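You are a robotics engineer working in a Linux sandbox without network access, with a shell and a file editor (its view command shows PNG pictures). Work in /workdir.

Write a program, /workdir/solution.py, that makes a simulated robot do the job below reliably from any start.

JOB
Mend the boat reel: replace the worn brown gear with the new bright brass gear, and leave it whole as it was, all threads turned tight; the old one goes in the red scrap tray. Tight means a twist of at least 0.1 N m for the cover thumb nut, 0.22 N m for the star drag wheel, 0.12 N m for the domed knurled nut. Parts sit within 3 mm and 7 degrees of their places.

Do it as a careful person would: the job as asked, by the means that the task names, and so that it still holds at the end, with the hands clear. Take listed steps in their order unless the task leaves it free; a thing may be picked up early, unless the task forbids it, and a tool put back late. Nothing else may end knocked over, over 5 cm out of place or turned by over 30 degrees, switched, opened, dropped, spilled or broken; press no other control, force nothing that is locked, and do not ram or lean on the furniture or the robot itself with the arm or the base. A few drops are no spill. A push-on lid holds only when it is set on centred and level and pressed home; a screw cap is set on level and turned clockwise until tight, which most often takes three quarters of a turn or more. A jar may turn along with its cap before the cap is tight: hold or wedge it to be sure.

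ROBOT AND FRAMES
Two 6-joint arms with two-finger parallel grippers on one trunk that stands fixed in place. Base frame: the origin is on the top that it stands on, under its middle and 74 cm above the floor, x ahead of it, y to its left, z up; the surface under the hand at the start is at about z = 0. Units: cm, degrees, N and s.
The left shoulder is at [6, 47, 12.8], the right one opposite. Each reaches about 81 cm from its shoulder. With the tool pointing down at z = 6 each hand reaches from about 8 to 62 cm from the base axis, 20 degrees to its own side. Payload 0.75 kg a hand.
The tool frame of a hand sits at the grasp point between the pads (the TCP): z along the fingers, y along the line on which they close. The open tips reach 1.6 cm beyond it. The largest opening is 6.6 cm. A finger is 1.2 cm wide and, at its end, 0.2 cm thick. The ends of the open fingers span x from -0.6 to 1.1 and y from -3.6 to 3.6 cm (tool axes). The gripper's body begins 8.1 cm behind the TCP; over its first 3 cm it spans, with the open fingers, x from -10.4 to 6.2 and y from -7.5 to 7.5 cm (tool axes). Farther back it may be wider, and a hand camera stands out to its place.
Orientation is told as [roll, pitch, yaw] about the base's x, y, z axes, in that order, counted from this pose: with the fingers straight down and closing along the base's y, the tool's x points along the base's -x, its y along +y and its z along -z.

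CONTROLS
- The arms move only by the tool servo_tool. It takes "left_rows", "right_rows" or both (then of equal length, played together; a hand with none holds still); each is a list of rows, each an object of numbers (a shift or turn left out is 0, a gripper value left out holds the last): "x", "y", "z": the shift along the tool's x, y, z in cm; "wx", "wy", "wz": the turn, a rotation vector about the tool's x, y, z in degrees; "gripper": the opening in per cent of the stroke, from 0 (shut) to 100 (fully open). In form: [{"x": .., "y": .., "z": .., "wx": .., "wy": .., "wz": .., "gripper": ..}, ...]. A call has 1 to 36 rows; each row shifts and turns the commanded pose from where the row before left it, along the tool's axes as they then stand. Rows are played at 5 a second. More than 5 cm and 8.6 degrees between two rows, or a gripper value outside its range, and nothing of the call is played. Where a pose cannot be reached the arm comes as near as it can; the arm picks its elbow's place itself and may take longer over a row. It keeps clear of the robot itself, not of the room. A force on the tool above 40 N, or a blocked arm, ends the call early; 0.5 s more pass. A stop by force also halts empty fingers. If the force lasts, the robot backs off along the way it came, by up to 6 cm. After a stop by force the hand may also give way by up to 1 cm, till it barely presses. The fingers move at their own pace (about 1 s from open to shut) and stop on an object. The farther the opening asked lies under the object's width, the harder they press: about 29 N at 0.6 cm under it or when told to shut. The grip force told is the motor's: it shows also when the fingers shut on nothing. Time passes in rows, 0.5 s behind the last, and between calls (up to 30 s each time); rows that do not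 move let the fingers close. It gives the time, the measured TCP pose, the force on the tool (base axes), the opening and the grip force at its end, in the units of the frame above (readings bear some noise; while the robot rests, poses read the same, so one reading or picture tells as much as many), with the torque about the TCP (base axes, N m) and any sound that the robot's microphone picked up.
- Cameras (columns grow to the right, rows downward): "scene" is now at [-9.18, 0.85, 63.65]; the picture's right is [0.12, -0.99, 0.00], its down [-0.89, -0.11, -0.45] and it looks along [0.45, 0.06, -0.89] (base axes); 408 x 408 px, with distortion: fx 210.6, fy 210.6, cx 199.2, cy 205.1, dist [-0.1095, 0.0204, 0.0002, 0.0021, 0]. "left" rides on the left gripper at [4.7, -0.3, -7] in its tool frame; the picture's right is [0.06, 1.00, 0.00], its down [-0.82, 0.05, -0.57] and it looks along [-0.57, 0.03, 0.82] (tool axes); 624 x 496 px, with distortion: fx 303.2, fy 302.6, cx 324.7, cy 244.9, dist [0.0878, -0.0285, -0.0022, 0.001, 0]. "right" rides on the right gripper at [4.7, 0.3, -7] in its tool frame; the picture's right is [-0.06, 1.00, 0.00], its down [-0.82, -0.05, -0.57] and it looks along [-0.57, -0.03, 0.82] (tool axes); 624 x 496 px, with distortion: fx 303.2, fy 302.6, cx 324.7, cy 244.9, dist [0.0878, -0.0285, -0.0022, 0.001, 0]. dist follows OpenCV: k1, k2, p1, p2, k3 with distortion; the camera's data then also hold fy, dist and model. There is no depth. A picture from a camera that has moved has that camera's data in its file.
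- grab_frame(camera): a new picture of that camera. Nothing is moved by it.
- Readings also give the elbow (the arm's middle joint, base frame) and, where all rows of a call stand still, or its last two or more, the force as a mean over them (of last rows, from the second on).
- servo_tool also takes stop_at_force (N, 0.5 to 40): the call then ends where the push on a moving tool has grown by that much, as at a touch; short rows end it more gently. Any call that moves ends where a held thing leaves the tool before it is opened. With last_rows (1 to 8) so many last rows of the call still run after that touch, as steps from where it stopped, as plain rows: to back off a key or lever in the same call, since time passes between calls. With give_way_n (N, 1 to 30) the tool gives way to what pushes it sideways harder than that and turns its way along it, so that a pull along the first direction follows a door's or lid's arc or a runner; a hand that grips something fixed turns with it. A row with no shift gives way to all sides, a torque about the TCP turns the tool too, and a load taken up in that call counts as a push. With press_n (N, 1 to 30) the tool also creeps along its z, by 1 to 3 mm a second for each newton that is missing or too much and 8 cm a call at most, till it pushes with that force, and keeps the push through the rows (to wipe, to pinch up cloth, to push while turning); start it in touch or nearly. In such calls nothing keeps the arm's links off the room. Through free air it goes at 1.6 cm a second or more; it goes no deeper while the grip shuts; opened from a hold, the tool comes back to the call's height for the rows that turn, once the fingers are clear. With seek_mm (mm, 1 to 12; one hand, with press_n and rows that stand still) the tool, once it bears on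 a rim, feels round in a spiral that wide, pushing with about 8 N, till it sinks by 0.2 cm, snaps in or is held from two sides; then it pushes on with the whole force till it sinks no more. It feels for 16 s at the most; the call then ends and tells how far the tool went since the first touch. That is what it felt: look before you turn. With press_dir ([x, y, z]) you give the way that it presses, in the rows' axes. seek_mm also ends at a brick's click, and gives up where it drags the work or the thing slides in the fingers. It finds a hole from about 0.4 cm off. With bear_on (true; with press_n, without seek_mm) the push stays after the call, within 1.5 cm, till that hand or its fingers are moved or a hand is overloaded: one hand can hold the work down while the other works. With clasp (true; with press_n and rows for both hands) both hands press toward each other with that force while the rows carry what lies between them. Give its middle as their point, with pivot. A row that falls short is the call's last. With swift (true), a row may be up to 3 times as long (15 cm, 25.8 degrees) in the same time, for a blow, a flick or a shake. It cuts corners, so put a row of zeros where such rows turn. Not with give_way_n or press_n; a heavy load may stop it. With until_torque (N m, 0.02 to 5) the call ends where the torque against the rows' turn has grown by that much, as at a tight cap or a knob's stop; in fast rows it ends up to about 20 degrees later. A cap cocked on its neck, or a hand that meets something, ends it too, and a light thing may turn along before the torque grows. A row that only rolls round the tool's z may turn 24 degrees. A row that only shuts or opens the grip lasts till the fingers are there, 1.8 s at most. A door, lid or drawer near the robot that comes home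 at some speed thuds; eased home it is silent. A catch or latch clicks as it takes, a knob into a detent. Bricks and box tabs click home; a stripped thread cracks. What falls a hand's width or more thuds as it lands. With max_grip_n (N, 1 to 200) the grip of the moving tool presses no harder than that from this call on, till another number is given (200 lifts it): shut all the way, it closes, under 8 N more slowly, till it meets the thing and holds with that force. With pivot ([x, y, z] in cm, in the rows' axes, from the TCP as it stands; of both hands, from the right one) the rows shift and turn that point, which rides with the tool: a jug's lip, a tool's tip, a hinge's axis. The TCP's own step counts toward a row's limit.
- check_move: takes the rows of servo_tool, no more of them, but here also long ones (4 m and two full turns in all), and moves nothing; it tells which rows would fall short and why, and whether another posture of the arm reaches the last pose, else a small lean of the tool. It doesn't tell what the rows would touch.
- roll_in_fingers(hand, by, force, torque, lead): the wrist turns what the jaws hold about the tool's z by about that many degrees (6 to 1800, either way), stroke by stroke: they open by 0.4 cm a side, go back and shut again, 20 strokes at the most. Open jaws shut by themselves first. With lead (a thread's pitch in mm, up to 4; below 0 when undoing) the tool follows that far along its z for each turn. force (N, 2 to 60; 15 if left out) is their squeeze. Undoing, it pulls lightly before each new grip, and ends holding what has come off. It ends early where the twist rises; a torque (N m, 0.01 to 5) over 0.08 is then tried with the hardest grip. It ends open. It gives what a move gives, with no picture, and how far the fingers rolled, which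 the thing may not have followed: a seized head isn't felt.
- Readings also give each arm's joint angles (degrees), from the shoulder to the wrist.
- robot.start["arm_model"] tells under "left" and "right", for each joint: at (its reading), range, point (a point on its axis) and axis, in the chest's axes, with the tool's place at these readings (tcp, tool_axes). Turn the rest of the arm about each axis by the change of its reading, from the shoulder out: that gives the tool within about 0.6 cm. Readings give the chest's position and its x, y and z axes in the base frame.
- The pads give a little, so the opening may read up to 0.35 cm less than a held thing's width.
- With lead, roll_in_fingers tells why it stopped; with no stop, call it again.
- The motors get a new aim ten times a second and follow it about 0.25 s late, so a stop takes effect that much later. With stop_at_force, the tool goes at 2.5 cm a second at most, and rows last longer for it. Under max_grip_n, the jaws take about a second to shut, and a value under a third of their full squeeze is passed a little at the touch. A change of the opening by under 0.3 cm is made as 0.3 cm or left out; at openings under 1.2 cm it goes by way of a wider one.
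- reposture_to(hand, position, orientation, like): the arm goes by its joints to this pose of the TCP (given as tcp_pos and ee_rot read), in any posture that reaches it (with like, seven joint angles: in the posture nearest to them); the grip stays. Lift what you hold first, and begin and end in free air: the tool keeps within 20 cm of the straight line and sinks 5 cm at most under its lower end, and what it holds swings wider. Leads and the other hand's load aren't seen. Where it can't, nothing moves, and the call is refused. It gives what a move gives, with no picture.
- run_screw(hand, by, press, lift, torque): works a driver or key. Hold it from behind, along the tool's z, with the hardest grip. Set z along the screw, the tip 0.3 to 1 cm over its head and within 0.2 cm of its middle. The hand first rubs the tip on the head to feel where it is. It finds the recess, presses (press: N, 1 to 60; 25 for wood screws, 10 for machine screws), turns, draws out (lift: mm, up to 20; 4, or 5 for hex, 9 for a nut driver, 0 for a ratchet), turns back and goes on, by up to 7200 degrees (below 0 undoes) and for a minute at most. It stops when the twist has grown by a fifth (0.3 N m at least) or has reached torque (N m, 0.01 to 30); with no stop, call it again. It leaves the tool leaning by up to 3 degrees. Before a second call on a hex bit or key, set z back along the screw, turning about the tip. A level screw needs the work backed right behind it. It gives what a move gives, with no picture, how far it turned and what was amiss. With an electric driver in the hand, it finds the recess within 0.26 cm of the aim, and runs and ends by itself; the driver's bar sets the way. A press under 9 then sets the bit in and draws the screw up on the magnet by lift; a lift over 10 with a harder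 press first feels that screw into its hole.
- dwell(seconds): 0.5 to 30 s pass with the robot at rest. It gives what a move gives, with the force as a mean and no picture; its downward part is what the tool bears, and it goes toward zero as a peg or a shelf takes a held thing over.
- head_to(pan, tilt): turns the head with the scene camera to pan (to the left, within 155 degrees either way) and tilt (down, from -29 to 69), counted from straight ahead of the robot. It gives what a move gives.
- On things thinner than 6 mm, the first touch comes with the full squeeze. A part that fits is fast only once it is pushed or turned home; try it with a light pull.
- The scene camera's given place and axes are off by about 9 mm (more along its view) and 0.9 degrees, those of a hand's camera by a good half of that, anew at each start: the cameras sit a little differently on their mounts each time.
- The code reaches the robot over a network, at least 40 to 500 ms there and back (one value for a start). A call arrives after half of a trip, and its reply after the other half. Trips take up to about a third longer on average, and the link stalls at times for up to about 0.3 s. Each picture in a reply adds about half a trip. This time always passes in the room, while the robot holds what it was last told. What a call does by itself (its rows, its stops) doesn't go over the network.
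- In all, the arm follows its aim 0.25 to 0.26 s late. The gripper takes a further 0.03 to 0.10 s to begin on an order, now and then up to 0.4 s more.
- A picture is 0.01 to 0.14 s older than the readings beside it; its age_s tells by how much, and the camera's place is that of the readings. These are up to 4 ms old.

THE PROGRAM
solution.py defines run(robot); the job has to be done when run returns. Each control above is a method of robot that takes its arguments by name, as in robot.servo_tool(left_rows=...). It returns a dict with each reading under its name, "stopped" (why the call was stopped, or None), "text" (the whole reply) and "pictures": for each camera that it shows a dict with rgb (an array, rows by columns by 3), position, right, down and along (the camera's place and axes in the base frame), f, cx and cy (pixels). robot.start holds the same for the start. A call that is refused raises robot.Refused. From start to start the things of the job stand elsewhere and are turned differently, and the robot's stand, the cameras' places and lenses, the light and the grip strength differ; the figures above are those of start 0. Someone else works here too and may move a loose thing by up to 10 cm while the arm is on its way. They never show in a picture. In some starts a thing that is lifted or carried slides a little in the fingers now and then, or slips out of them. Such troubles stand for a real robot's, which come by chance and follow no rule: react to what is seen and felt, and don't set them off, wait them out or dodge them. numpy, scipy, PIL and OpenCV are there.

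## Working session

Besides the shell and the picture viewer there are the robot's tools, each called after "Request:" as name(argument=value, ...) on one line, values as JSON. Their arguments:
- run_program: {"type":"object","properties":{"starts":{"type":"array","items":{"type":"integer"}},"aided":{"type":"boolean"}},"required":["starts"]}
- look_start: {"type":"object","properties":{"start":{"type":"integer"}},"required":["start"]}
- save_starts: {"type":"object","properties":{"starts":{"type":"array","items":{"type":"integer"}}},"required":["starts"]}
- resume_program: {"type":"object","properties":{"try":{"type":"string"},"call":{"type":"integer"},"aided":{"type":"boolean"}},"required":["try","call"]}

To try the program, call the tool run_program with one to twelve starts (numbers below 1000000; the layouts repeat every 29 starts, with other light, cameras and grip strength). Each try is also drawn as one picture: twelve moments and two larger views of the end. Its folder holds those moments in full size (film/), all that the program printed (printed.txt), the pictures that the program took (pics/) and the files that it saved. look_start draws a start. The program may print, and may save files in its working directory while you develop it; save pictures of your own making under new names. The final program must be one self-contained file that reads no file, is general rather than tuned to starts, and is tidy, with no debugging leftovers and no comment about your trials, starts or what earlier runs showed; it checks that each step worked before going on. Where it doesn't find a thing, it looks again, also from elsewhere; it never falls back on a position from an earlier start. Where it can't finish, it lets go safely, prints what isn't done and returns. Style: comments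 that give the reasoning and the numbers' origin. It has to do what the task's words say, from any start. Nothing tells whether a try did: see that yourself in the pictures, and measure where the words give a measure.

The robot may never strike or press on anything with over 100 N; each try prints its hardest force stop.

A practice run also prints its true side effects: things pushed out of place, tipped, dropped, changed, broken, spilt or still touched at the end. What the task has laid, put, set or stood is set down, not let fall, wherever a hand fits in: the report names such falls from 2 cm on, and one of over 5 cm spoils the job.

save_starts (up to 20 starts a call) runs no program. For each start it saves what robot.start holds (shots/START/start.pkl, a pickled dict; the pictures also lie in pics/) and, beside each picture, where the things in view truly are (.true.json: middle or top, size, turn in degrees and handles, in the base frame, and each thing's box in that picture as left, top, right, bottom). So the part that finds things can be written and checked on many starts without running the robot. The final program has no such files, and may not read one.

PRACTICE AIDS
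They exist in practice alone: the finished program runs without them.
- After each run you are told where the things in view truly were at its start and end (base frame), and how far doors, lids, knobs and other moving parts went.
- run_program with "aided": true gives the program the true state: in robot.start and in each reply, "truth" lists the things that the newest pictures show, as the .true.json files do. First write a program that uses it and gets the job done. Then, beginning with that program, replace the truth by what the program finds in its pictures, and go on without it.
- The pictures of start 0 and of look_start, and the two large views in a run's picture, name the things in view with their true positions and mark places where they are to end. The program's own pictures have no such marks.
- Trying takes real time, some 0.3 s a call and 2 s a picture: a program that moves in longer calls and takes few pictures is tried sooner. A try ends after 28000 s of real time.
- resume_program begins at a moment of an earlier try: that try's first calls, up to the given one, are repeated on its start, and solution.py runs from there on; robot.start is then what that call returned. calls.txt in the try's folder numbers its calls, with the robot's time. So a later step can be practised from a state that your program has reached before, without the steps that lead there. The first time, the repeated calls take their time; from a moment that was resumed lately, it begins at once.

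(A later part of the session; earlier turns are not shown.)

```bash
cd /workdir && for d in runs/088*; do echo == $d; grep -hE "CURVE|TROUBLE|heard" $d/log.txt | cut -d' ' -f2- | cut -c1-200; done; cp backup/final_080.py solution.py
```

```text
== runs/088_start4012
TROUBLE the worn gear does not come off
CURVE on (grip 33.0) near thumb nut -20/0.08* -20/0.18* -20/0.18* -21/0
CURVE on (grip 32.8) far thumb nut -21/0.08* -21/0.18* -21/0.18* -21/0
CURVE again near thumb nut -26/0.18* -33/0
CURVE undo near thumb nut -33:-15 -33:-21 -32:-23 -32:-23 -32:-23 -31:-18 -31:-22 -29:-27 -26:-24 -22:-16 -18:-14
CURVE do near thumb nut -19:19 -22:24 -25:22 -27:32 -28:25 -28:21 -28:22 -28:16 -29:29 -31:31 -33:39 -34:32
CURVE again far thumb nut -22/0.18* -23/0
CURVE undo far thumb nut -22:-22 -22:-20 -22:-19 -21:-32 -18:-28 -14:-24 -10:-17 -6:-15 -2:-15 2:-13 6:-9
CURVE do far thumb nut 3:13 0:17 -3:20 -5:15 -6:23 -6:17 -7:29 -8:35 -11:29 -14:39 -17:39 -19:46
CURVE on (grip 32.8) star drag wheel 45/0.08 25/0.08* 8/0.34* 7/0.34*
CURVE more star drag wheel 5/0.4* w5.46 3/0.45* w5.46 2/0.5 w4.42 1/0.55 w4.42
CURVE undo star drag wheel 2:-57 6:-48 10:-40 14:-30 19:-26 23:-22 27:-14 31:-6 35:-7 39:-7
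== runs/088_start4014
CURVE on (grip 32.9) near thumb nut -9/0.08* -10/0.18* -9/0.18* -10/0
CURVE on (grip 33.4) far thumb nut -37/0.08 -145/0.08* -145/0.18* -145/0.18* -146/0
CURVE again near thumb nut -11/0.18* -17/0
CURVE undo near thumb nut -17:-17 -17:-23 -14:-23 -10:-17 -6:-20 -2:-13 2:-10 6:-7 10:-5 14:-1 18:-6
CURVE do near thumb nut 15:5 11:11 7:8 3:8 -1:15 -4:16 -8:27 -10:21 -13:30 -16:32 -18:36 -19:35
CURVE again far thumb nut -146/0.18* -147/0
CURVE undo far thumb nut -146:-27 -146:-22 -146:-19 -145:-16 -145:-21 -145:-29 -141:-29 -137:-19 -133:-24 -129:-15 -125:-10
CURVE do far thumb nut -128:13 -131:16 -134:23 -136:27 -138:27 -141:35 -144:33 -145:36 -146:30 -146:23 -146:27 -147:34
CURVE on (grip 33.2) star drag wheel 32/0.08 22/0.08* 8/0.34* 6/0.34*
CURVE more star drag wheel 4/0.4* w5.46 2/0.45* w5.47 3/0.5 w4.48 2/0.55 w4.46
CURVE undo star drag wheel 3:-51 7:-49 11:-37 15:-30 19:-26 24:-19 28:-13 32:-12 36:-11 40:-9
== runs/088_start4017
CURVE on (grip 29.8) near thumb nut -7/0.08* -7/0.18* -7/0.18* -8/0
CURVE on (grip 30.3) far thumb nut -13/0.08* -13/0.18* -13/0.18* -14/0
CURVE again near thumb nut -14/0.18* -19/0
CURVE undo near thumb nut -19:-19 -19:-19 -19:-21 -19:-25 -18:-27 -18:-16 -18:-17 -17:-27 -15:-29 -11:-13 -7:-19
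CURVE do near thumb nut -8:20 -10:27 -12:31 -13:27 -13:26 -13:15 -13:20 -14:25 -16:35 -19:31 -19:34 -20:33
CURVE again far thumb nut -14/0.18* -15/0
CURVE undo far thumb nut -15:-23 -14:-22 -14:-22 -14:-21 -14:-27 -10:-21 -6:-19 -2:-16 3:-11 7:-6 11:-6
CURVE do far thumb nut 7:3 -2:19 -3:10 -4:16 -6:17 -8:26 -11:29 -12:26 -12:20 -13:18 -13:18 -13:16
TROUBLE the fingers did not get hold of the star drag wheel
CURVE on (grip 29.8) star drag wheel 37/0.08 22/0.08* 20/0.34 18/0.08* 10/0.34* 8/0.34*
CURVE more star drag wheel 4/0.4* w5.47 3/0.45 w4.49 2/0.5 w4.41 1/0.55 w4.52
CURVE undo star drag wheel 2:-55 5:-43 10:-39 14:-31 18:-25 22:-16 27:-10 30:-8 35:-6 38:-9
== runs/088_start4019
TROUBLE the left arm was stopped on its way (stopped in row 10 (left hand): the force on the tool passed its limit at 40 N (the readings are from after the stop); the commanded pose is now the measure
TROUBLE the cover is not where it was
TROUBLE the right camera does not make out the reel
TROUBLE the right camera does not make out the reel
TROUBLE there is no room for the hand at the cover
TROUBLE the cover is not where it was
TROUBLE the right camera does not make out the reel
TROUBLE the right camera does not make out the reel
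TROUBLE the right camera does not make out the reel
TROUBLE the right camera does not make out the reel
TROUBLE the right camera does not make out the reel
TROUBLE the right camera does not make out the reel
TROUBLE the right camera does not make out the reel
TROUBLE the right camera does not make out the reel
```

```bash
cd /workdir && ls && ls runs | tail -20 && ls runs/088_start4019 | head -30 && wc -l src/*.py && cp -r src backup/src_088
```

```text
__pycache__
backup
dev
final.sh
m.png
m2.png
mk.sh
pics
runs
shots
solution.py
src
start0
summ.py
082_start2122
082_start2126
083_start2120
084_start2120
085_start2120
086_start2120
087_start4011
087_start4012
087_start4013
087_start4014
087_start4015
087_start4016
087_start4017
087_start4018
087_start4019
087_start4020
088_start4012
088_start4014
088_start4017
088_start4019
calls.txt
film
film.png
log.txt
p0007.pkl
p0007.png
p0009.pkl
p0009.png
p0011.pkl
p0011.png
p0013.pkl
p0013.png
p0015.pkl
p0015.png
p0017.pkl
p0017.png
p0019.pkl
p0019.png
p0021.pkl
p0021.png
p0023.pkl
p0023.png
p0026.pkl
p0026.png
p0073.pkl
p0073.png
p0084.pkl
p0084.png
p0087.pkl
p0087.png
   113 src/a_geom.py
   295 src/b_arm.py
   381 src/c_vision.py
   124 src/d_models.py
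    61 src/e_eye.py
   184 src/f_bench.py
   805 src/g_job.py
    14 src/h_run.py
  1977 total
```

```bash
cd /workdir && cat src/g_job.py
```

```text
# ----------------------------------------------------------------------------
# The job
# ----------------------------------------------------------------------------

SWEEP = 160.0       # a stroke takes the wrist from this angle to its opposite
PITCH_LIMIT = 45    # pitched farther, the hand's bracket would meet the bench
HANDLE_LEAD = 17    # the domed nut binds on the handle up to so many degrees before its seat
SHIFTS = 0.12 * np.array([(1, 0), (-1, 0), (0, 1), (0, -1)])    # about the play of a part on its pin
# Distance from the shaft, height and wrist angle: unlike enough to tell the joints' offsets apart.
VIEWPOINTS = [(16, 20.5, 0), (7, 23, 50), (0, 21, -60), (12, 20, -25), (0, 21, -15), (3, 21, 100)]
# Rail, camera, bracket and wrist, as the other hand's camera shows them. Each is drawn out
# backward, so that it also covers the hand's way in.
HAND_SOLIDS = [Solid("black", back, front, box(*sides), edges="") for back, front, sides in (
    (-17, -7, (-2.8, 2.5, -7.5, 7.5)), (-16, -7, (0, 6.2, -1.2, 1.2)),
    (-21, -10, (-10.8, 0, -2.8, 2.8)), (-31, -10, (-4, 4, -4, 4)))]


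def crowding(hand_pose, opening, things):
    """How much the parts of the hand lack of 2 cm of room; things are balls: x, y, z, radius."""
    at = apply(inv(hand_pose), things[:, :3])
    return sum(max(2 - (solid.gaps(at) - things[:, 3]).min(), 0) ** 3 for solid in finger_solids(opening) + HAND_SOLIDS)


def strain(wrist):
    return (wrist / SWEEP) ** 2 + 15 * (abs(wrist) > SWEEP)


def pitched(grip, degrees):
    """Swung about the line through the pads, which hold a part 1.2 cm beyond the TCP."""
    return backed(grip @ pose((0, 0, 1.2), rot([0, np.radians(degrees), 0])), 1.2)


def turns_in_fingers():
    """A knock swings a part about the line through the pads, or twists it a little between them."""
    return [pitched(pose(), swing) for swing in range(-30, 31, 10)] + [upright(yaw=7), upright(yaw=-7)]


def clear_of(ground, grip):
    """Raised until the corners of the fingertips are off the ground."""
    return raised(grip, max(0, ground - apply(grip, [(-0.6, 0, 1.6), (1.0, 0, 1.5)])[:, 2].min()))


class Job:
    def __init__(self, robot):
        self.robot = robot
        self.hands = [Hand(robot, "left"), Hand(robot, "right")]
        self.hand = None
        self.parts = reel_parts()
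        *self.stack, self.worn, self.new = self.parts
        self.dome, self.handle = self.stack[:2]
        self.handle.lead = HANDLE_LEAD
        self.new.is_at("lost", None)
        self.reel = self.overview = self.tray = None
        self.scene_error = pose()
        self.forget_attempts()

    def forget_attempts(self):
        """Until a part is picked up, these keep where it has been, where it was sighted and what was tried in vain."""
        self.places, self.leads, self.leads_taken = [], [], []
        self.failed_grips, self.failed_hands, self.failed_spots = [], [], []

    # ---- getting one's bearings

    def reel_solids(self, without=None):
        return FRAME + [solid for part in self.parts if part.where == "reel" and part is not without
                        for solid in placed(part.solids, part.pose)]

    def stand_aside(self, hand):
        """Out of the other arm's way and the scene camera's view, and above the leaflets."""
        goal = hand_down((28, 40 * hand.sign, 32))
        if spacing(hand.pose[:3, 3], goal[:3, 3]) > 3:
            hand.travel(goal)

    def survey(self, pan=0, tilt=65):
        for hand in self.hands:
            self.stand_aside(hand)
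        self.robot.head_to(pan=pan, tilt=tilt)
        view = View(self.robot.grab_frame(camera="scene")["pictures"]["scene"])
        view.place = self.scene_error @ view.place
        return self.map_from(view)

    def map_from(self, view):
        self.overview = Overview(view, self.room_from_parts() < 2.5)       # the map is up to 2 cm off
        return self.overview

    def surveys(self):
        for pan, tilt in ((0, 65), (20, 55), (-20, 55)):
            yield self.survey(pan, tilt)

    def find_reel(self):
        for overview in self.surveys():
            self.reel = overview.reel(self.reel_solids())
            if self.reel is not None:
                break
        else:
            raise Trouble("the reel is not to be seen")
        self.hands.sort(key=lambda hand: spacing(hand.shoulder, self.reel[:3, 3]) - 2.5 * hand.sign)
        self.use(self.hands[0])
        self.scene_error = self.hand.reel @ inv(self.reel)
        self.reel = self.hand.reel
        overview.view.place = self.scene_error @ overview.view.place
        self.map_from(overview.view)

    def use(self, hand):
        for other in self.hands:
            if other is not hand:
                self.stand_aside(other)
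        self.hand = hand
        if hand.reel is None:
            self.calibrate(hand)

    def calibrate(self, hand):
        """The readings are degrees off, so each arm first studies its fingers and the reel."""
        reel = self.reel
        inward = unit((hand.shoulder - reel[:3, 3]) * [1, 1, 0])

        def go(back, height, wrist):
            hand.move(hand.down_at(reel[:3, 3] + back * inward + [0, 0, height], wrist * hand.sign))

        for wrist in (0, -90, 90):
            go(22, 24, wrist)
            quality = hand.calibrate_camera()
            log('cam', hand.side, quality, d6(hand.mount))  #D
            if quality > 0.7:
                break
        for viewpoint in VIEWPOINTS:
            go(*viewpoint)
            view = hand.look()
            m, solids = inv(view.place) @ reel, self.reel_solids()
            start = slide(view, m, solids, view.screens, 60)[0]
            fit = Fit(view, start, solids, view.screens, m, np.array([2, 2, 2, 4, 4, 4]))
            if fit.quality > 0.55:
                hand.sightings.append((hand.joints, fit.m, fit.firmness))
                reel = hand.calibrate_joints(reel)
            log('calib', view.name, round(fit.quality, 2), d6(inv(m @ pose([0,0,14])) @ fit.m @ pose([0,0,14])), np.degrees(hand.offsets), d6(reel)[[0,1,5]])  #D
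            if len(hand.sightings) == 5:
                break
        if len(hand.sightings) < 3:
            raise Trouble(f"the {hand.side} camera does not make out the reel")
        if hand is not self.hands[0]:       # the second arm takes over the first one's frame
            hand.frame, reel = self.reel @ inv(reel), self.reel
        hand.reel = reel

    # ---- close looks

    def look(self):
        """A picture from the hand at work; it also tells how a held part lies in the fingers."""
        view = self.hand.look()
        for part in self.parts:
            if part.where == "hand":
                if not self.hand.holds(part):
                    raise Trouble(f"the {part.name} has slipped")
                self.see_in_hand(part, view)
        return view

    def see_in_hand(self, part, view):
        """Renew a held part's pose. It is taken to have slid, or else turned, only if that fits clearly better."""
        mount = self.hand.mount

        def fit(m, doubt=2):
            return Fit(view, m, part.solids, view.screens, m, doubt * np.array([0.25, 0.25, 0.2, 3, 3, 3]))

        def sought(m):
            return fit(slide(view, m, part.solids, view.screens, 30)[0])

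        best = fit(inv(mount) @ part.pose, 1)
        if best.quality < 0.65:
            slid = [sought(pose((0, 0, depth)) @ inv(mount) @ part.pose) for depth in (0, 0.3, 0.6)]
            best = max([best] + slid, key=lambda f: f.quality + 0.08 * (f is best))
        if best.quality < 0.62:
            turned = [fit(sought(inv(mount) @ turn @ part.pose).m) for turn in turns_in_fingers()]
            best = max([best] + turned, key=lambda f: f.quality + 0.17 * (f is best))
        log('inhand', view.name, part.name, round(best.quality, 2), d6(inv(part.pose) @ mount @ best.m))  #D
        if best.quality > 0.3:
            part.pose = mount @ best.m
        view.screens += placed(part.solids, best.m)

    def see_reel(self):
        """Renew the reel's pose: what is left of the arm's errors changes with its posture."""
        view, solids = self.look(), self.reel_solids()
        m = inv(view.place) @ self.hand.reel
        start = slide(view, m, solids, view.screens, 8)[0]
        fit = Fit(view, start, solids, view.screens, m, np.array([0.2, 0.2, 0.2, 0.5, 0.5, 0.5]))
        log('reel', view.name, round(fit.quality, 2), d6(inv(m @ pose([0,0,14])) @ fit.m @ pose([0,0,14])))  #D
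        if fit.quality > 0.55:
            self.hand.reel = view.place @ fit.m
        return view

    def see_on_pin(self, part, view):
        """Is the part on its pin? If so, its pose there is renewed."""
        reel = inv(view.place) @ self.hand.reel
        screens = view.screens + placed(self.reel_solids(part), reel)
        turns = np.arange(-part.period / 2, part.period / 2, 6) if 0 < part.period < 360 else [0]
        guesses = [reel @ part.seat @ upright((0, 0, z), yaw) for z in (0, 0.4, 0.8, 1.4) for yaw in turns]
        guesses.sort(key=lambda m: -slide(view, m, part.solids, screens, 2)[1])
        fits = [Fit(view, m, part.solids, screens, m, np.array([0.04, 0.04, 0.4, 3, 3, 10])) for m in guesses[:4]]
        fit = max(fits, key=lambda f: f.quality)
        log('onpin', view.name, part.name, round(fit.quality, 2), d6(inv(reel @ part.seat) @ fit.m), truth(self, part))  #D
        if fit.quality > 0.5:
            part.is_at("reel", inv(reel) @ fit.m)
        return fit.quality > 0.5

    def mistakable(self, part, m, view):
        """Which share of the part at that pose may be the yellow board, or another part of its colour."""
        eye, tint = view.place[:3, 3], TINTS[part.solids[0].stuff]
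        rays = apply(m, (part.points[::5] + part.middle) / 2) - eye
        hits = np.full(len(rays), plain_yellow(view, part, m))
        for other in self.parts:
            if other is not part and other.where in ("reel", "bench"):
                back = inv(self.reel @ other.pose if other.where == "reel" else other.pose)
                for solid in other.solids:
                    if TINTS.get(solid.stuff) == tint:
                        hits |= np.isfinite(solid.entry(apply(back, eye), rays @ back[:3, :3].T))
        return hits.mean()

    def see_on_bench(self, part, radius):
        """Is the part within that many cm of where it is thought to be? If so, its pose is renewed."""
        view, ledges = self.look(), placed(self.reel_solids(), self.hand.reel)
        view.screens += placed(ledges, inv(view.place))
        fit = locate(view, part, radius, ledges)
        found = view.place @ fit.m
        log('onbench', view.name, part.name, round(fit.evidence, 2), round(self.mistakable(part, found, view), 2), apply(found, part.middle), 'lean', round(lean_of(found)), truth(self, part))  #D
        # A clear view gives 0.5 to 0.8. A faint outline will do only just where the part was expected.
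        moved = spacing(apply(found, part.middle), apply(part.pose, part.middle)) > 0.6
        evidence = fit.evidence - 0.35 * self.mistakable(part, found, view)
        if evidence < (0.4 if moved else 0.32 if part.tumbled else 0.2):
            return False
        part.is_seen_at(found)
        return True

    def search_views(self, part):
        """Round the places where the part has been, then all over the bench; until it shows on its pin."""
        for place in self.places[::-1]:
            self.use(self.hands_for(place, TRAVEL)[0])
            hand, above = self.hand, off_post(np.r_[place[:2], TRAVEL])
            for goal in filter(hand.can_go, [hand.down_at(above, wrist) for wrist in (0, 120, -120)]):
                hand.grip(STROKE)
                hand.travel(goal)
                view = self.look()
                if spacing(place, self.reel[:3, 3]) < 8 and self.see_on_pin(part, view):
                    return
                yield view
        for overview in self.surveys():
            # A nut is too small in this view to be told by its outline, but it shows as a speck.
            if self.places and part.radius < 2:
                near = overview.specks[spacing(overview.specks, self.places[-1]) < 25]
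                self.leads += [(0.72, resting(part, speck, pose())) for speck in near]
            yield overview.view
        for hand in self.hands:
            self.use(hand)
            for x in (4, 18, 32):
                hand.travel(hand_down((x, 20 * hand.sign, 26)))
                yield self.look()

    def search(self, part):
        """Look for a lost part, till there is a lead that is worth a close look."""
        allowed = (~self.overview.foreign | (spacing(CELLS, self.reel[:3, 3]) < 15)) & (self.room_from_parts() > 0.6)
        allowed &= np.hypot(np.maximum(CELLS[..., 0], 0), CELLS[..., 1]) > 6     # under the head's post
        allowed &= self.overview.bare.mean(1).cumsum()[:, None] > 0.5       # the bench's rear edge
        allowed &= np.any([spacing(CELLS, hand.shoulder) < REACH + 2 for hand in self.hands], 0)
        tiles = CELLS[::6, ::6].reshape(-1, 3) + [0, 0, 0.4]
        for solid in placed(self.reel_solids(), self.reel):
            tops = np.c_[tiles[:, :2], np.full(len(tiles), solid.corners[:, 2].max())]
            tiles = np.where((solid.gaps(tops) < 0.05)[:, None], np.maximum(tiles, tops), tiles)
        if part.pose is not None and not self.leads_taken:
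            self.places = [part.pose[:3, 3]]

        def middle(lead):
            return apply(lead[1], part.middle)

        def promise(lead):      # less likely are a place far from the last, and one that came to nothing before
            far = min([max(spacing(middle(lead), place) - 10, 0) for place in self.places], default=0)
            return lead[0] - 0.005 * far - 0.12 * sum(spacing(middle(lead), taken) < 2 for taken in self.leads_taken)

        for count, view in enumerate(self.search_views(part)):
            view.screens += placed(self.reel_solids(), inv(view.place) @ self.reel)
            self.leads += [(score - 0.4 * self.mistakable(part, m, view), m)
                           for score, m in sightings_of(part, view, tiles, allowed)]
            self.leads.sort(key=promise)
            log('search', part.name, getattr(view, 'name', 'scene'), [(round(float(promise((s, m))), 2), m[:3, 3], round(lean_of(m))) for s, m in self.leads[-1:]], truth(self, part))  #D
            if self.leads and promise(self.leads[-1]) > (0.75 if count < 3 * len(self.places) else 0.62):
                break
        if part.where == "lost" and self.leads:
            part.is_seen_at(self.leads[-1][1])
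            self.leads_taken.append(middle(self.leads[-1]))
            self.leads = [lead for lead in self.leads if spacing(middle(lead), self.leads_taken[-1]) > 2]
        if part.where == "lost":
            raise Trouble(f"the {part.name} is nowhere to be seen")

    # ---- choosing places and grips

    def room_from_parts(self):
        points = [point for p in self.parts if p.where == "bench" for point in apply(p.pose, p.points[::5])]
< truncated lines 295-506 >
... hand.reach_down(part, goal)
        try:
            hand.close_on(part)
        except Trouble:
            if not seen:
                part.is_at("lost", hand.reel @ part.seat)
            raise

    def regrip(self, part, wrist):
        """Let go, swing the wrist back and take hold again. The star's tips have to be met within
        a few degrees, so it is looked at each time."""
        hand = self.hand
        hand.grip(part.opening)
        hand.spin(hand.wrist_at(self.grip_on_reel(part, wrist)) - hand.wrist_at(hand.pose), part.crank)
        if part.period:
            self.see_on_pin(part, self.look())
        hand.settle(self.grip_on_reel(part, hand.wrist_at(hand.pose)), 0.08, 0.15)
        hand.close_on(part)

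    def turn(self, part, degrees, step, **options):
        """Turn the part on its thread; tells whether the twist ended it."""
        hand = self.hand
        before = hand.wrist
        stopped = hand.spin(degrees, part.crank, step, **options)
        turned = hand.wrist - before
        part.undone += turned
        part.pose = part.pose @ upright(yaw=turned)
        part.pose[2, 3] = part.seat[2, 3] + np.clip(PITCH * part.undone / 360, 0, part.thread)
        log('turn', part.name, round(turned), round(part.undone), options, 'Tz', hand.read('wrist_torque')[2], 'w', hand.width, (inv(hand.reel @ part.seat) @ hand.pose)[:3, 3], peek(self, part))  #D
        return bool(stopped and "torque" in stopped)

    def stroke(self, part, sense, **options):
        """One full swing of the wrist. The nearest grip on the star may lie half a period farther out."""
        self.regrip(part, -sense * (SWEEP - part.period / 2))
        return self.turn(part, sense * SWEEP - self.hand.wrist, 23, **options)

    def handle_angle(self):
        """How far the handle is seen to be turned from its place."""
        self.hand.grip(STROKE)
        self.hand.travel(raised(self.grip_on_reel(self.handle, self.hand.wrist), 4))
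        self.see_on_pin(self.handle, self.see_reel())
        return yaw_of(self.handle.pose)

    def crank(self, degrees):
        """Turn the handle on the shaft; a domed nut that binds on it goes along.

        Opened by 4 cm, the fingers fit between the nut and the knobs. They meet the bar from both
        sides 57 degrees beyond their usual grip, and are lowered 15 degrees short of that."""
        hand, handle, sense = self.hand, self.handle, np.sign(degrees)
        grip = self.grip_on_reel(handle, -60 * sense) @ pose((-0.3, 0, 0))      # the very tips are off centre
        goal = hand.reel @ upright(yaw=42 * sense) @ inv(hand.reel) @ grip
        hand.grip(4)
        hand.travel(raised(goal, 3.5))
        hand.move(raised(goal, 2))
        hand.reach_down(handle, goal)
        hand.relax()
        met = hand.wrist + wrap(yaw_of(goal) - yaw_of(hand.pose)) + 15 * sense
        for _ in range(3):      # the wrist gives by a few degrees
            if sense * (met + degrees - hand.wrist) > 1.5:
                hand.spin(met + degrees - hand.wrist, 0, 1.5)
                log('crank', round(met + degrees - hand.wrist, 1), hand.read('wrist_torque')[2], hand.read('wrist_force'), apply(inv(hand.pose) @ hand.reel, handle.seat[:3, 3]), peek(self, handle), peek(self, self.dome))  #D
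        handle.pose = handle.pose @ upright(yaw=hand.wrist - met)
        hand.spin(-12 * sense, 0, 3)
        hand.move(raised(hand.pose, 1.5), raised(hand.pose, 4), step=0.7)

    def unscrew(self, part):
        """Near the thread's end every stroke is followed by a pull, for a loose nut must not be let go."""
        self.turn(part, 30, 6)
        for _ in range(14):
            if part.undone > part.turns - 100 and self.lift(part, part.pose[2, 3] + 0.7):
                return
            if self.stroke(part, 1, until_torque=0.12) and part.undone < 120:       # the pads have only slipped
                part.undone = 0.0
                if part is self.dome:
                    self.withdraw(part)
                    self.crank(2 * HANDLE_LEAD)
                    self.handle_angle()
                break
        raise Trouble(f"the {part.name} does not come off its thread")

    def lift(self, part, height, force=16.0):
        """Draw the gripped part up its pin; False if it stays behind."""
        hand = self.hand
        on_reel = part.pose if part.where == "reel" else inv(hand.reel) @ hand.pose @ part.pose
        held = inv(hand.pose) @ hand.reel @ on_reel
        goal = hand_down(hand.pose[:3, 3] + [0, 0, height - on_reel[2, 3]], yaw_of(hand.pose))
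        lifted = hand.creep(goal, 0.5, 0.1, force) and hand.holds(part)
        log('lift', part.name, lifted, hand.width, hand.read('wrist_force'))  #D
        if lifted:
            part.is_at("hand", held)
            part.undone = part.turns
        return lifted

    def take_off(self, part):
        hand, wrist = self.hand, -SWEEP / 2 if part.thread else 0
        if part is self.dome:       # beside the bar: a fingertip on it would wedge the handle under the nut
            wrist = hand.wrist_at(self.grip_on_reel(self.handle, -SWEEP / 4))
        if part.keyed:
            wrist = hand.wrist_at(hand.reel @ part.seat @ min(part.grips, key=lambda grip: self.drawback(part, grip)))
        self.reach_round(part, wrist)
        if part.thread:
            self.unscrew(part)
        if not self.lift(part, (STUD_TOP if part.seat[0, 3] else SHAFT_TOP) + 0.5, force=25):
            raise Trouble(f"the {part.name} does not come off")

    def put_on(self, part):
        """Lower the held part onto its pin, as far as its seat or the start of its thread."""
        hand = self.hand
        wrist = SWEEP - 20 if part.thread and not part.period else 0
        yaw = min([part.lead] if part.keyed else np.arange(0, 360, part.period or 5),
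                  key=lambda yaw: abs(hand.wrist_at(hand.reel @ part.seat @ upright(yaw=yaw) @ inv(part.pose)) - wrist))
        rest = part.seat[2, 3] + part.thread

        def over(height, shift=(0, 0)):
            return hand.reel @ upright([*(part.seat[:2, 3] + shift), height], yaw) @ inv(part.pose)

        def reached():
            return inv(hand.reel) @ hand.pose @ part.pose

        def go(height, shift=(0, 0), step=0.3, play=0.0):       # along the pin, even if the hand leans
            return hand.creep(over(height, shift), step, play, axes=hand.reel[:3, :3] @ FINGERS_DOWN)

        def slide_home():       # on the way it may catch on a shoulder of the pin or on the cover's rim
            go(rest - 0.05, step=0.35, play=0.08)
            for aside in 1.5 * SHIFTS:
                if reached()[2, 3] > rest + 0.5:
                    log('caught', part.name, reached()[:3, 3] - part.seat[:3, 3], hand.read('wrist_force'))  #D
                    go(reached()[2, 3] + 0.4, aside, 0.2, play=0.08)
                    go(rest - 0.05, aside, 0.2, play=0.08)

        hand.travel(over(SHAFT_TOP + 1.2), roll=12)
        self.see_reel()
        for shift in ((0, 0), (0, 0), *SHIFTS):
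            if abs(reached()[2, 3] - part.pin_top - 1) > 0.6:
                go(part.pin_top + 0.8, step=0.6)
                self.see_reel()
            if abs(part.skew) > 10:
                raise Trouble(f"the {part.name} has swung round in the fingers")
            go(part.pin_top + 0.35, shift)
            hand.settle(over(part.pin_top + 0.25, shift), 0.05, 0.2)
            log('over', part.name, reached()[:3, 3] - part.seat[:3, 3])  #D
            entered = part.pin_top - 0.6
            if go(max(entered, rest - 0.1), shift, 0.2) and entered > rest:
                slide_home()
            log('lowered', part.name, d6(inv(part.seat) @ reached()), hand.read('wrist_force'), peek(self, part))  #D
            if not hand.holds(part):
                raise Trouble(f"the {part.name} has slipped")
            if reached()[2, 3] < rest + (0.2 if part.thread and not part.period else 0.5):
                hand.relax()
                part.is_at("reel", upright([*part.seat[:2, 3], rest], yaw_of(reached())))
                return
        raise Trouble(f"the {part.name} does not go onto its pin")

    def start_thread(self, part):
        """A nut sits on the very tip of its pin, so it is turned, under a light push, before it
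        is let go. A pull tells whether the thread has caught."""
        hand = self.hand
        hand.nudge(raised(hand.pose, -0.2))
        self.turn(part, -2 * SWEEP + 20, 15, until_torque=0.08)
        if self.lift(part, part.pose[2, 3] + 0.7):
            raise Trouble(f"the thread of the {part.name} has not caught")

    def screw_on(self, part):
        """Run it down in long strokes until it meets its seat, then tighten it slowly.

        The twist is reckoned from the motors and may be 0.05 N m off, so 1.8 times what is asked
        is aimed at (0.12 N m over at most); it has to be felt twice, from a slack start. A weak grip
        slips before that, and has then given all it can: it must still be felt to give a quarter over."""
        hand = self.hand
        for _ in range(12):
            if self.stroke(part, -1, until_torque=0.08) and part.undone < 90:
                break
        self.regrip(part, 60)
        felt = 0
        for share in (1.8, 1.8, 1.5, 1.5, 1.25, 1.25):
            twist = min(share * part.tight, part.tight + 0.12)
            felt += self.turn(part, -36, 2, until_torque=twist) and hand.holds(part)
            if felt == 2:
                if not part.period:     # some of that twist only rubs on the part below
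                    self.turn(part, -14, 1)
                part.undone = 0.0
                return
            hand.grip(hand.width + 0.7)
            hand.close_on(part)
        raise Trouble(f"the {part.name} does not come tight")

    def withdraw(self, part):
        hand = self.hand
        hand.grip(part.opening)
        hand.move(raised(hand.pose, 1.5), raised(self.grip_on_reel(part, hand.wrist), 3.5), step=0.7)

    # ---- the steps; each goes on from wherever its part now is

    def remove(self, part):
        if part.where == "reel":
            self.use(self.hands[0])
            self.take_off(part)
        self.fetch(part, self.hands[:1])
        self.lay_aside(part, self.hands[:1])

    def scrap(self, part):
        if self.tray is None:
            self.tray = next((tray for tray in map(Overview.tray, self.surveys()) if tray is not None), None)
            log('tray', self.tray)  #D
        if self.tray is None:
            raise Trouble("the scrap tray is not to be seen")
        hands = self.hands_for(self.tray, 7)
        if part.where == "reel":
            self.use(next((hand for hand in self.hands_for(self.reel[:3, 3], TRAVEL) if hand in hands), self.hands[0]))
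            self.take_off(part)
        self.fetch(part, hands)
        if not self.lay_down(part, self.tray, "red"):
            self.tray = None
            raise Trouble("the scrap tray is not where it was")

    def mount(self, part):
        if part.where == "reel" and part.thread:
            self.reach_round(part)
        else:
            if part.where == "reel":
                self.take_off(part)
            elif part.where == "hand":      # after a failed try it is set down, for a fresh grip
                self.lay_aside(part, [self.hand])
            self.fetch(part, self.hands_for(self.reel[:3, 3], TRAVEL) if part is self.new else self.hands[:1])
            self.put_on(part)
            if part.thread and not part.period:
                self.start_thread(part)
        if part.thread:
            self.screw_on(part)
        self.withdraw(part)
        seen = self.see_on_pin(part, self.see_reel())
        proud = part.pose[2, 3] > part.seat[2, 3] + 0.45 or lean_of(part.pose) > 6
        if seen and proud or part.keyed and not seen:       # glare may hide a small part, but not cover or handle
            raise Trouble(f"the {part.name} is not down on its seat")

    def fasten(self, dome):
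        """The domed nut binds on the handle before it is as far down as it was, and the pads slip at
        0.3 N m. So the handle was put on short of its place; turned there, it draws the nut home."""
        self.mount(dome)
        angle = self.handle_angle()
        if abs(angle - HANDLE_LEAD) > 6:
            self.crank(2 * HANDLE_LEAD)
            self.reach_round(dome)
            self.turn(dome, 60, 6)
            self.withdraw(dome)
            self.crank(HANDLE_LEAD - self.handle_angle())
            raise Trouble("the handle was pushed round")
        self.crank(-angle)
        if abs(self.handle_angle()) > 4:
            raise Trouble("the handle is not turned as it was")

    def inspect(self, part):
        """Somebody may have moved the worn gear in the meantime."""
        if part.where == "bench":
            self.use(self.hands_for(part.pose[:3, 3], 7)[0])
            self.look_down_on(part)
        if part.where != "bench" or spacing(apply(part.pose, part.middle), self.tray) > 4.5:
            self.scrap(part)

    def recover(self, part):
        """After a mishap: see whether the part is still held, and get the hand clear."""
        hand = self.hand
        if part.where == "hand" and not hand.holds(part):
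            part.is_at("lost", hand.pose @ part.pose)
        part.tumbled |= part.where == "lost"
        if part.where == "bench" and self.leads_taken:      # it may be something else, but it stays a good lead
            self.leads.append((1.0, part.pose))
            part.is_at("lost", part.pose)
        if part.where != "hand" and hand.width > 0.5:
            hand.grip(max(hand.width, part.opening))
        hand.move(backed(hand.pose, 1.5), backed(hand.pose, 3), *hand.way_up(backed(hand.pose, 3)), step=1)

    def do(self, step, part, tries=14):
        self.forget_attempts()
        for left in range(tries)[::-1]:
            try:
                if part.where == "lost":
                    self.search(part)
                return step(part)
            except Exception:       # Trouble, a refused call, or a fit that broke down on an odd picture
                log('TROUBLE', why())  #D
                self.recover(part)
                if not left:
                    raise

    def plan(self):
        return ([(self.remove, part) for part in self.stack] + [(self.scrap, self.worn)]
                + [(self.mount, part) for part in [self.new, *self.stack[:0:-1]]]
                + [(self.fasten, self.dome), (self.inspect, self.worn)])

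    def leave(self):
        """Set down whatever is still held, and get both hands clear."""
        for part in self.parts:
            for ground in ("bench", "bench", "anything", "anything"):
                if part.where == "hand" and self.hand.holds(part):
                    with suppress(Trouble, self.robot.Refused):
                        self.lay_aside(part, [self.hand], ground)
        for hand in self.hands * 2:
            with suppress(Trouble, self.robot.Refused):
                self.stand_aside(hand)
```

```bash
cd /workdir && sed -n 292,510p src/g_job.py
```

```text
    def room_from_parts(self):
        points = [point for p in self.parts if p.where == "bench" for point in apply(p.pose, p.points[::5])]
        return np.min([spacing(CELLS, point) for point in points + [0]], 0)

    def free_spots(self, part, hands):
        """Bare bench that these hands reach, with room for the part, the fingers and the hand; the best first."""
        room = cv2.distanceTransform(self.overview.bare.astype(np.uint8), cv2.DIST_L2, 5) * CELL
        room = np.minimum(room, self.room_from_parts() - 0.7)
        # The hand's body sweeps 10.4 cm round its axis, 9.7 cm above the fingertips; the leaflet
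        # stands behind the reel, and the bench ends behind the post. A pitched hand needs more room.
        shaft, wanted = self.reel[:3, 3], 1.3 if abs(part.skew) < 25 else 6
        tall = np.vstack([apply(self.reel, solid.corners[::4]) for solid in self.reel_solids()])
        margins = [np.full(room.shape, wanted), room - max(part.radius, 2.6), spacing(CELLS, 0) - 13,
                   shaft[0] + 7 - CELLS[..., 0], CELLS[..., 0] + 3]
        margins += [spacing(CELLS, point) - 10.4 for point in tall[tall[:, 2] > 9.7]]
        for hand in hands:
            margins += [spacing(CELLS, hand.shoulder) - 17, (56.5 - spacing(CELLS, hand.shoulder)) * wanted / 1.3]
        merit = np.min(margins, 0) - 0.01 * spacing(CELLS, shaft) - 0.05 * room
        merit -= sum(spacing(CELLS, spot) < 4 for spot in self.failed_spots)
        for _ in range(12):
            spot = CELLS.reshape(-1, 3)[merit.argmax()]
            log('spot', part.name, spot, np.min(margins, 0).ravel()[merit.argmax()])  #D
            yield spot
            merit[spacing(CELLS, spot) < 4] = -np.inf

    def obstacles(self, part, place):
        """What stands round a part at that place, as balls: the head's post, the arms' feet, the
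        reel, the other parts, and whatever else covers the bench (a board, the tray, a leaflet)."""
        balls = [(*post_at(z), 3) for z in range(0, 45, 3)] + [(*point, 1.5, 1.5) for point in circle(3.8)]
        balls += [(*hand.shoulder[:2], z, 9) for hand in self.hands for z in (0, 6, 12)]
        points = [apply(self.reel, np.vstack([solid.corners, solid.samples[:, :3]])[::3])
                  for solid in self.reel_solids()]
        points += [apply(p.pose, p.points[::5]) for p in self.parts if p.where == "bench" and p is not part]
        away, covered = spacing(CELLS, place), ~self.overview.bare
        foreign = self.overview.foreign & (spacing(CELLS, self.reel[:3, 3]) > 15) & (away < 28)
        leaflets = foreign & (CELLS[..., 0] > self.reel[0, 3] + 18)
        points += [CELLS[covered & (away > part.radius + 1) & (away < 6)] + [0, 0, 0.5],
                   CELLS[covered & (away > 7) & (away < 18)][::7] + [0, 0, 1.5]]
        points = np.vstack(points + [CELLS[foreign][::11] + [0, 0, 6], CELLS[leaflets][::11] + [0, 0, 14]])
        return np.vstack([balls, np.c_[points, np.full(len(points), 0.3)]])

    def easiest(self, options, part, things):
        """Of (cost, hand poses): the first pose of the least crowded option that the arm can take.
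        A cost of 70 means that some part of the hand would be 2 cm deep in something."""
        def total(cost, goals):
            wrists = [abs(self.hand.wrist_at(goal)) + 180 - lean_of(goal) for goal in goals]
            cost += sum(map(strain, wrists)) + abs(self.hand.wrist_at(goals[0]) - self.hand.wrist) / 150
            return cost + sum(crowding(goal, part.opening, things) for goal in goals)

        for cost, goals in sorted(((total(*option), option[1]) for option in options), key=lambda option: option[0]):
            if cost < 70 and all(map(self.hand.can_take, goals)):
                log('easiest', round(cost, 1), round(180 - lean_of(goals[0])), round(self.hand.wrist_at(goals[0])))  #D
                return goals[0]
        raise NoRoom(f"there is no room for the hand at the {part.name}")

    def drawback(self, part, grip):
        """What speaks against this grip at the reel. If the part keeps its heading, the wrist has to
        get there; and with its wide end toward the camera, the cover hides the reel."""
        wrist = abs(self.hand.wrist_at(self.hand.reel @ part.seat @ upright(yaw=part.lead) @ grip))
        hides = part.solids is COVER and grip[1, 0] > 0
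        return part.keyed * ((wrist / SWEEP) ** 2 + 15 * (wrist > WRIST_RANGE - 4)) + 4 * hides

    def best_grip(self, part):
        """Along the part's axis if that can be; else pitched, so as to stand it up in few goes."""
        lying, middle = part.pose, apply(part.pose, part.middle)
        if abs(wrap(lean_of(lying), 90)) < 7:
            lying = pose(middle) @ settled(lying) @ pose(-part.middle)
        ground, options = apply(lying, part.points)[:, 2].min(), []
        for grip in KNOB_GRIPS if part.solids is HANDLE and lean_of(lying) > 45 else part.grips:
            at_reel = self.drawback(part, grip)
            for swing in range(-180, 180, 15):
                goal, skew = clear_of(ground, pitched(lying @ grip, swing)), wrap(swing, part.flip)
                lean, goes = 180 - lean_of(goal), (skew != 0) + np.ceil((abs(skew) - PITCH_LIMIT) / 90)
                if lean < PITCH_LIMIT + 1 and abs(goal[2, 1]) < (0.5 if skew == 0 else 0.25):
                    failures = sum(np.linalg.norm(rotvec(inv(failed) @ goal)) < 0.4 for failed in self.failed_grips)
                    options.append((at_reel + 8 * goes + lean / 60 + 8 * failures, [goal]))
        return self.easiest(options, part, self.obstacles(part, middle))

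    def best_release(self, part, spot):
        """Where the hand sets its part down as near to upright as it can. If that is on its
        side, there has to be room for the grip that then stands it up."""
        hand, options = self.hand, []
        left_over = 90 * np.sign(part.skew) * np.ceil((abs(part.skew) - PITCH_LIMIT - 10) / 90)
        for wrist in range(-120, 121, 15):
            level = hand.down_at(spot + [0, 0, 2], wrist)
            lying = resting(part, spot, settled(pitched(level, part.skew - left_over) @ part.pose))
            later = [pitched(level, -PITCH_LIMIT * np.sign(left_over))] if left_over else []
            options.append((0, [clear_of(spot[2], lying @ inv(part.pose))] + later))
        return self.easiest(options, part, self.obstacles(part, spot))

    def grip_on_reel(self, part, wrist=0.0):
        """The grip on a part that sits on its pin, with the wrist as near to that angle as it can be."""
        hand = self.hand
        level = hand.reel @ upright([*part.seat[:2, 3], part.pose[2, 3]], yaw_of(part.pose))
        if not part.period:
            return hand.down_at((level @ part.grips[0])[:3, 3], wrist)
        return min((level @ grip for grip in part.grips),
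                   key=lambda goal: abs(hand.wrist_at(goal) - wrist) + 360 * (abs(hand.wrist_at(goal)) > WRIST_RANGE))

    def hands_for(self, place, height):
        """Those that reach the place, or else the nearer one."""
        return ([hand for hand in self.hands if hand.reaches(hand.down_at([*place[:2], height], 0))]
                or [min(self.hands, key=lambda hand: spacing(hand.shoulder, place))])

    # ---- at the bench

    def confirm(self, part, radius):
        if not self.see_on_bench(part, radius):
            part.is_at("lost", part.pose)
            raise Trouble(f"the {part.name} is not where it was")

    def look_down_on(self, part):
        """From as low as there is room for the level hand, and with a hand's width in view."""
        hand, middle = self.hand, apply(part.pose, part.middle)

        def above(height, wrist):       # drawn in so far that the way down to it is within reach, too
            return raised(hand.within_reach(hand.down_at(middle + [0, 0, height + APPROACH], wrist)), -APPROACH)

        options = [(height / 2 + abs(wrist) / 60, [above(height, wrist)])
                   for height in (8, 12, 16, 20) for wrist in range(-120, 121, 30)]
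        hand.grip(STROKE)
        hand.travel(self.easiest(options, part, self.obstacles(part, middle)))
        self.confirm(part, 3)

    def pick_up(self, part):
        hand = self.hand
        self.look_down_on(part)
        goal = self.best_grip(part)
        for _ in range(3):
            if abs(hand.wrist_at(goal) - hand.wrist_at(hand.pose)) > 30 or lean_of(inv(hand.pose) @ goal) > 30:
                hand.travel(backed(goal, 3.6))
            else:
                hand.move(backed(goal, 3.6))
            self.confirm(part, 1.5)
            goal, before = self.best_grip(part), goal
            if np.abs(to_six(inv(before) @ goal)).max() < 0.4:
                break
        self.failed_grips.append(goal)
        self.places = [place for place in self.places[:1] if spacing(place, goal[:3, 3]) > 5] + [goal[:3, 3]]
        hand.grip(part.opening)
        hand.move(backed(goal, 3), backed(goal, 1.8))
        hand.reach_down(part, goal, 0.12, 0.2)
        hand.close_on(part)
        off_centre = apply(inv(hand.pose), goal[:3, 3])[1]      # the closing jaws have taken that out
        part.is_at("hand", pose((0, -off_centre, 0)) @ inv(hand.pose) @ part.pose)
        self.forget_attempts()
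        log('picked', part.name, hand.width, d6(inv(goal) @ hand.pose), 'skew', round(part.skew))  #D
        hand.move(raised(hand.pose, 1.5), step=0.5)

    def fetch(self, part, hands):
        """Get the part into one of these hands, held along its axis. If they do not reach it, or
        have failed three times, the other hand brings it nearer. A fallen part is set down and taken
        anew until it stands upright."""
        for _ in range(6):
            if part.where == "bench":
                self.use(min(self.hands_for(part.pose[:3, 3], 7),
                             key=lambda hand: self.failed_hands.count(hand) + 2.5 * (hand not in hands)))
                self.failed_hands.append(self.hand)
                self.pick_up(part)
            askew = abs(part.skew) > 10
            if self.hand in hands and not askew:
                return
            self.lay_aside(part, [self.hand] if self.hand in hands or abs(part.skew) > 25 else self.hands)
        raise Trouble(f"the {part.name} does not stay upright")

    def lay_down(self, part, spot, ground):
        """Set the held part down, if a last look shows nothing but that ground at the spot."""
        hand = self.hand
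        goal = self.best_release(part, spot)
        lying = goal @ part.pose
        hand.travel(hand_down(goal[:3, 3] + [0, 0, 9], yaw_of(goal)), roll=12)
        if self.look().share(ground, CELLS[spacing(CELLS, spot) < min(part.radius + 1.5, 4)] + [0, 0, spot[2]]) < 0.85:
            return False
        goal = clear_of(spot[2], lying @ inv(part.pose))
        hand.move(backed(goal, 4), backed(goal, 1.8), step=1.5)
        if hand.holds(part) and hand.creep(backed(goal, 0.5), 0.45):
            hand.creep(backed(goal, -0.05), 0.2, play=1, force=10)
        if not hand.holds(part):
            raise Trouble(f"the {part.name} has slipped")
        released = hand.pose @ part.pose
        if hand.pose[2, 3] > goal[2, 3] + 0.9 and ground != "anything":
            return False
        hand.relax()
        part.tumbled = abs(part.skew) > 25
        part.is_at("bench", resting(part, [*apply(released, part.middle)[:2], spot[2]], settled(released)))
        hand.grip(part.opening)
        hand.move(backed(hand.pose, 1.5), backed(hand.pose, 4), step=1)
        log('laid', part.name, d6(released))  #D
        self.see_on_bench(part, 1.5)
        return True

    def lay_aside(self, part, hands, ground="bench"):
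        for spot in self.free_spots(part, hands):
            with suppress(NoRoom):
                if self.lay_down(part, spot, ground):
                    return
                self.failed_spots.append(spot)
                break
        self.survey()       # the map is out of date
        raise Trouble(f"there is no free place for the {part.name}")

    # ---- at the reel

    def reach_round(self, part, wrist=0.0):
        """Take hold of a part on the reel, after a look at it. If the picture does not show it
        (a white part in glare), the fingers have the last word."""
        hand = self.hand
        hand.grip(STROKE if part.period else part.opening)
        hand.travel(raised(self.grip_on_reel(part, wrist), 3.5))
        seen = self.see_on_pin(part, self.see_reel())
        goal = self.grip_on_reel(part, hand.wrist_at(hand.pose))
        hand.grip(part.opening)
        hand.move(raised(goal, 2))
        hand.reach_down(part, goal)
        try:
            hand.close_on(part)
        except Trouble:
            if not seen:
```

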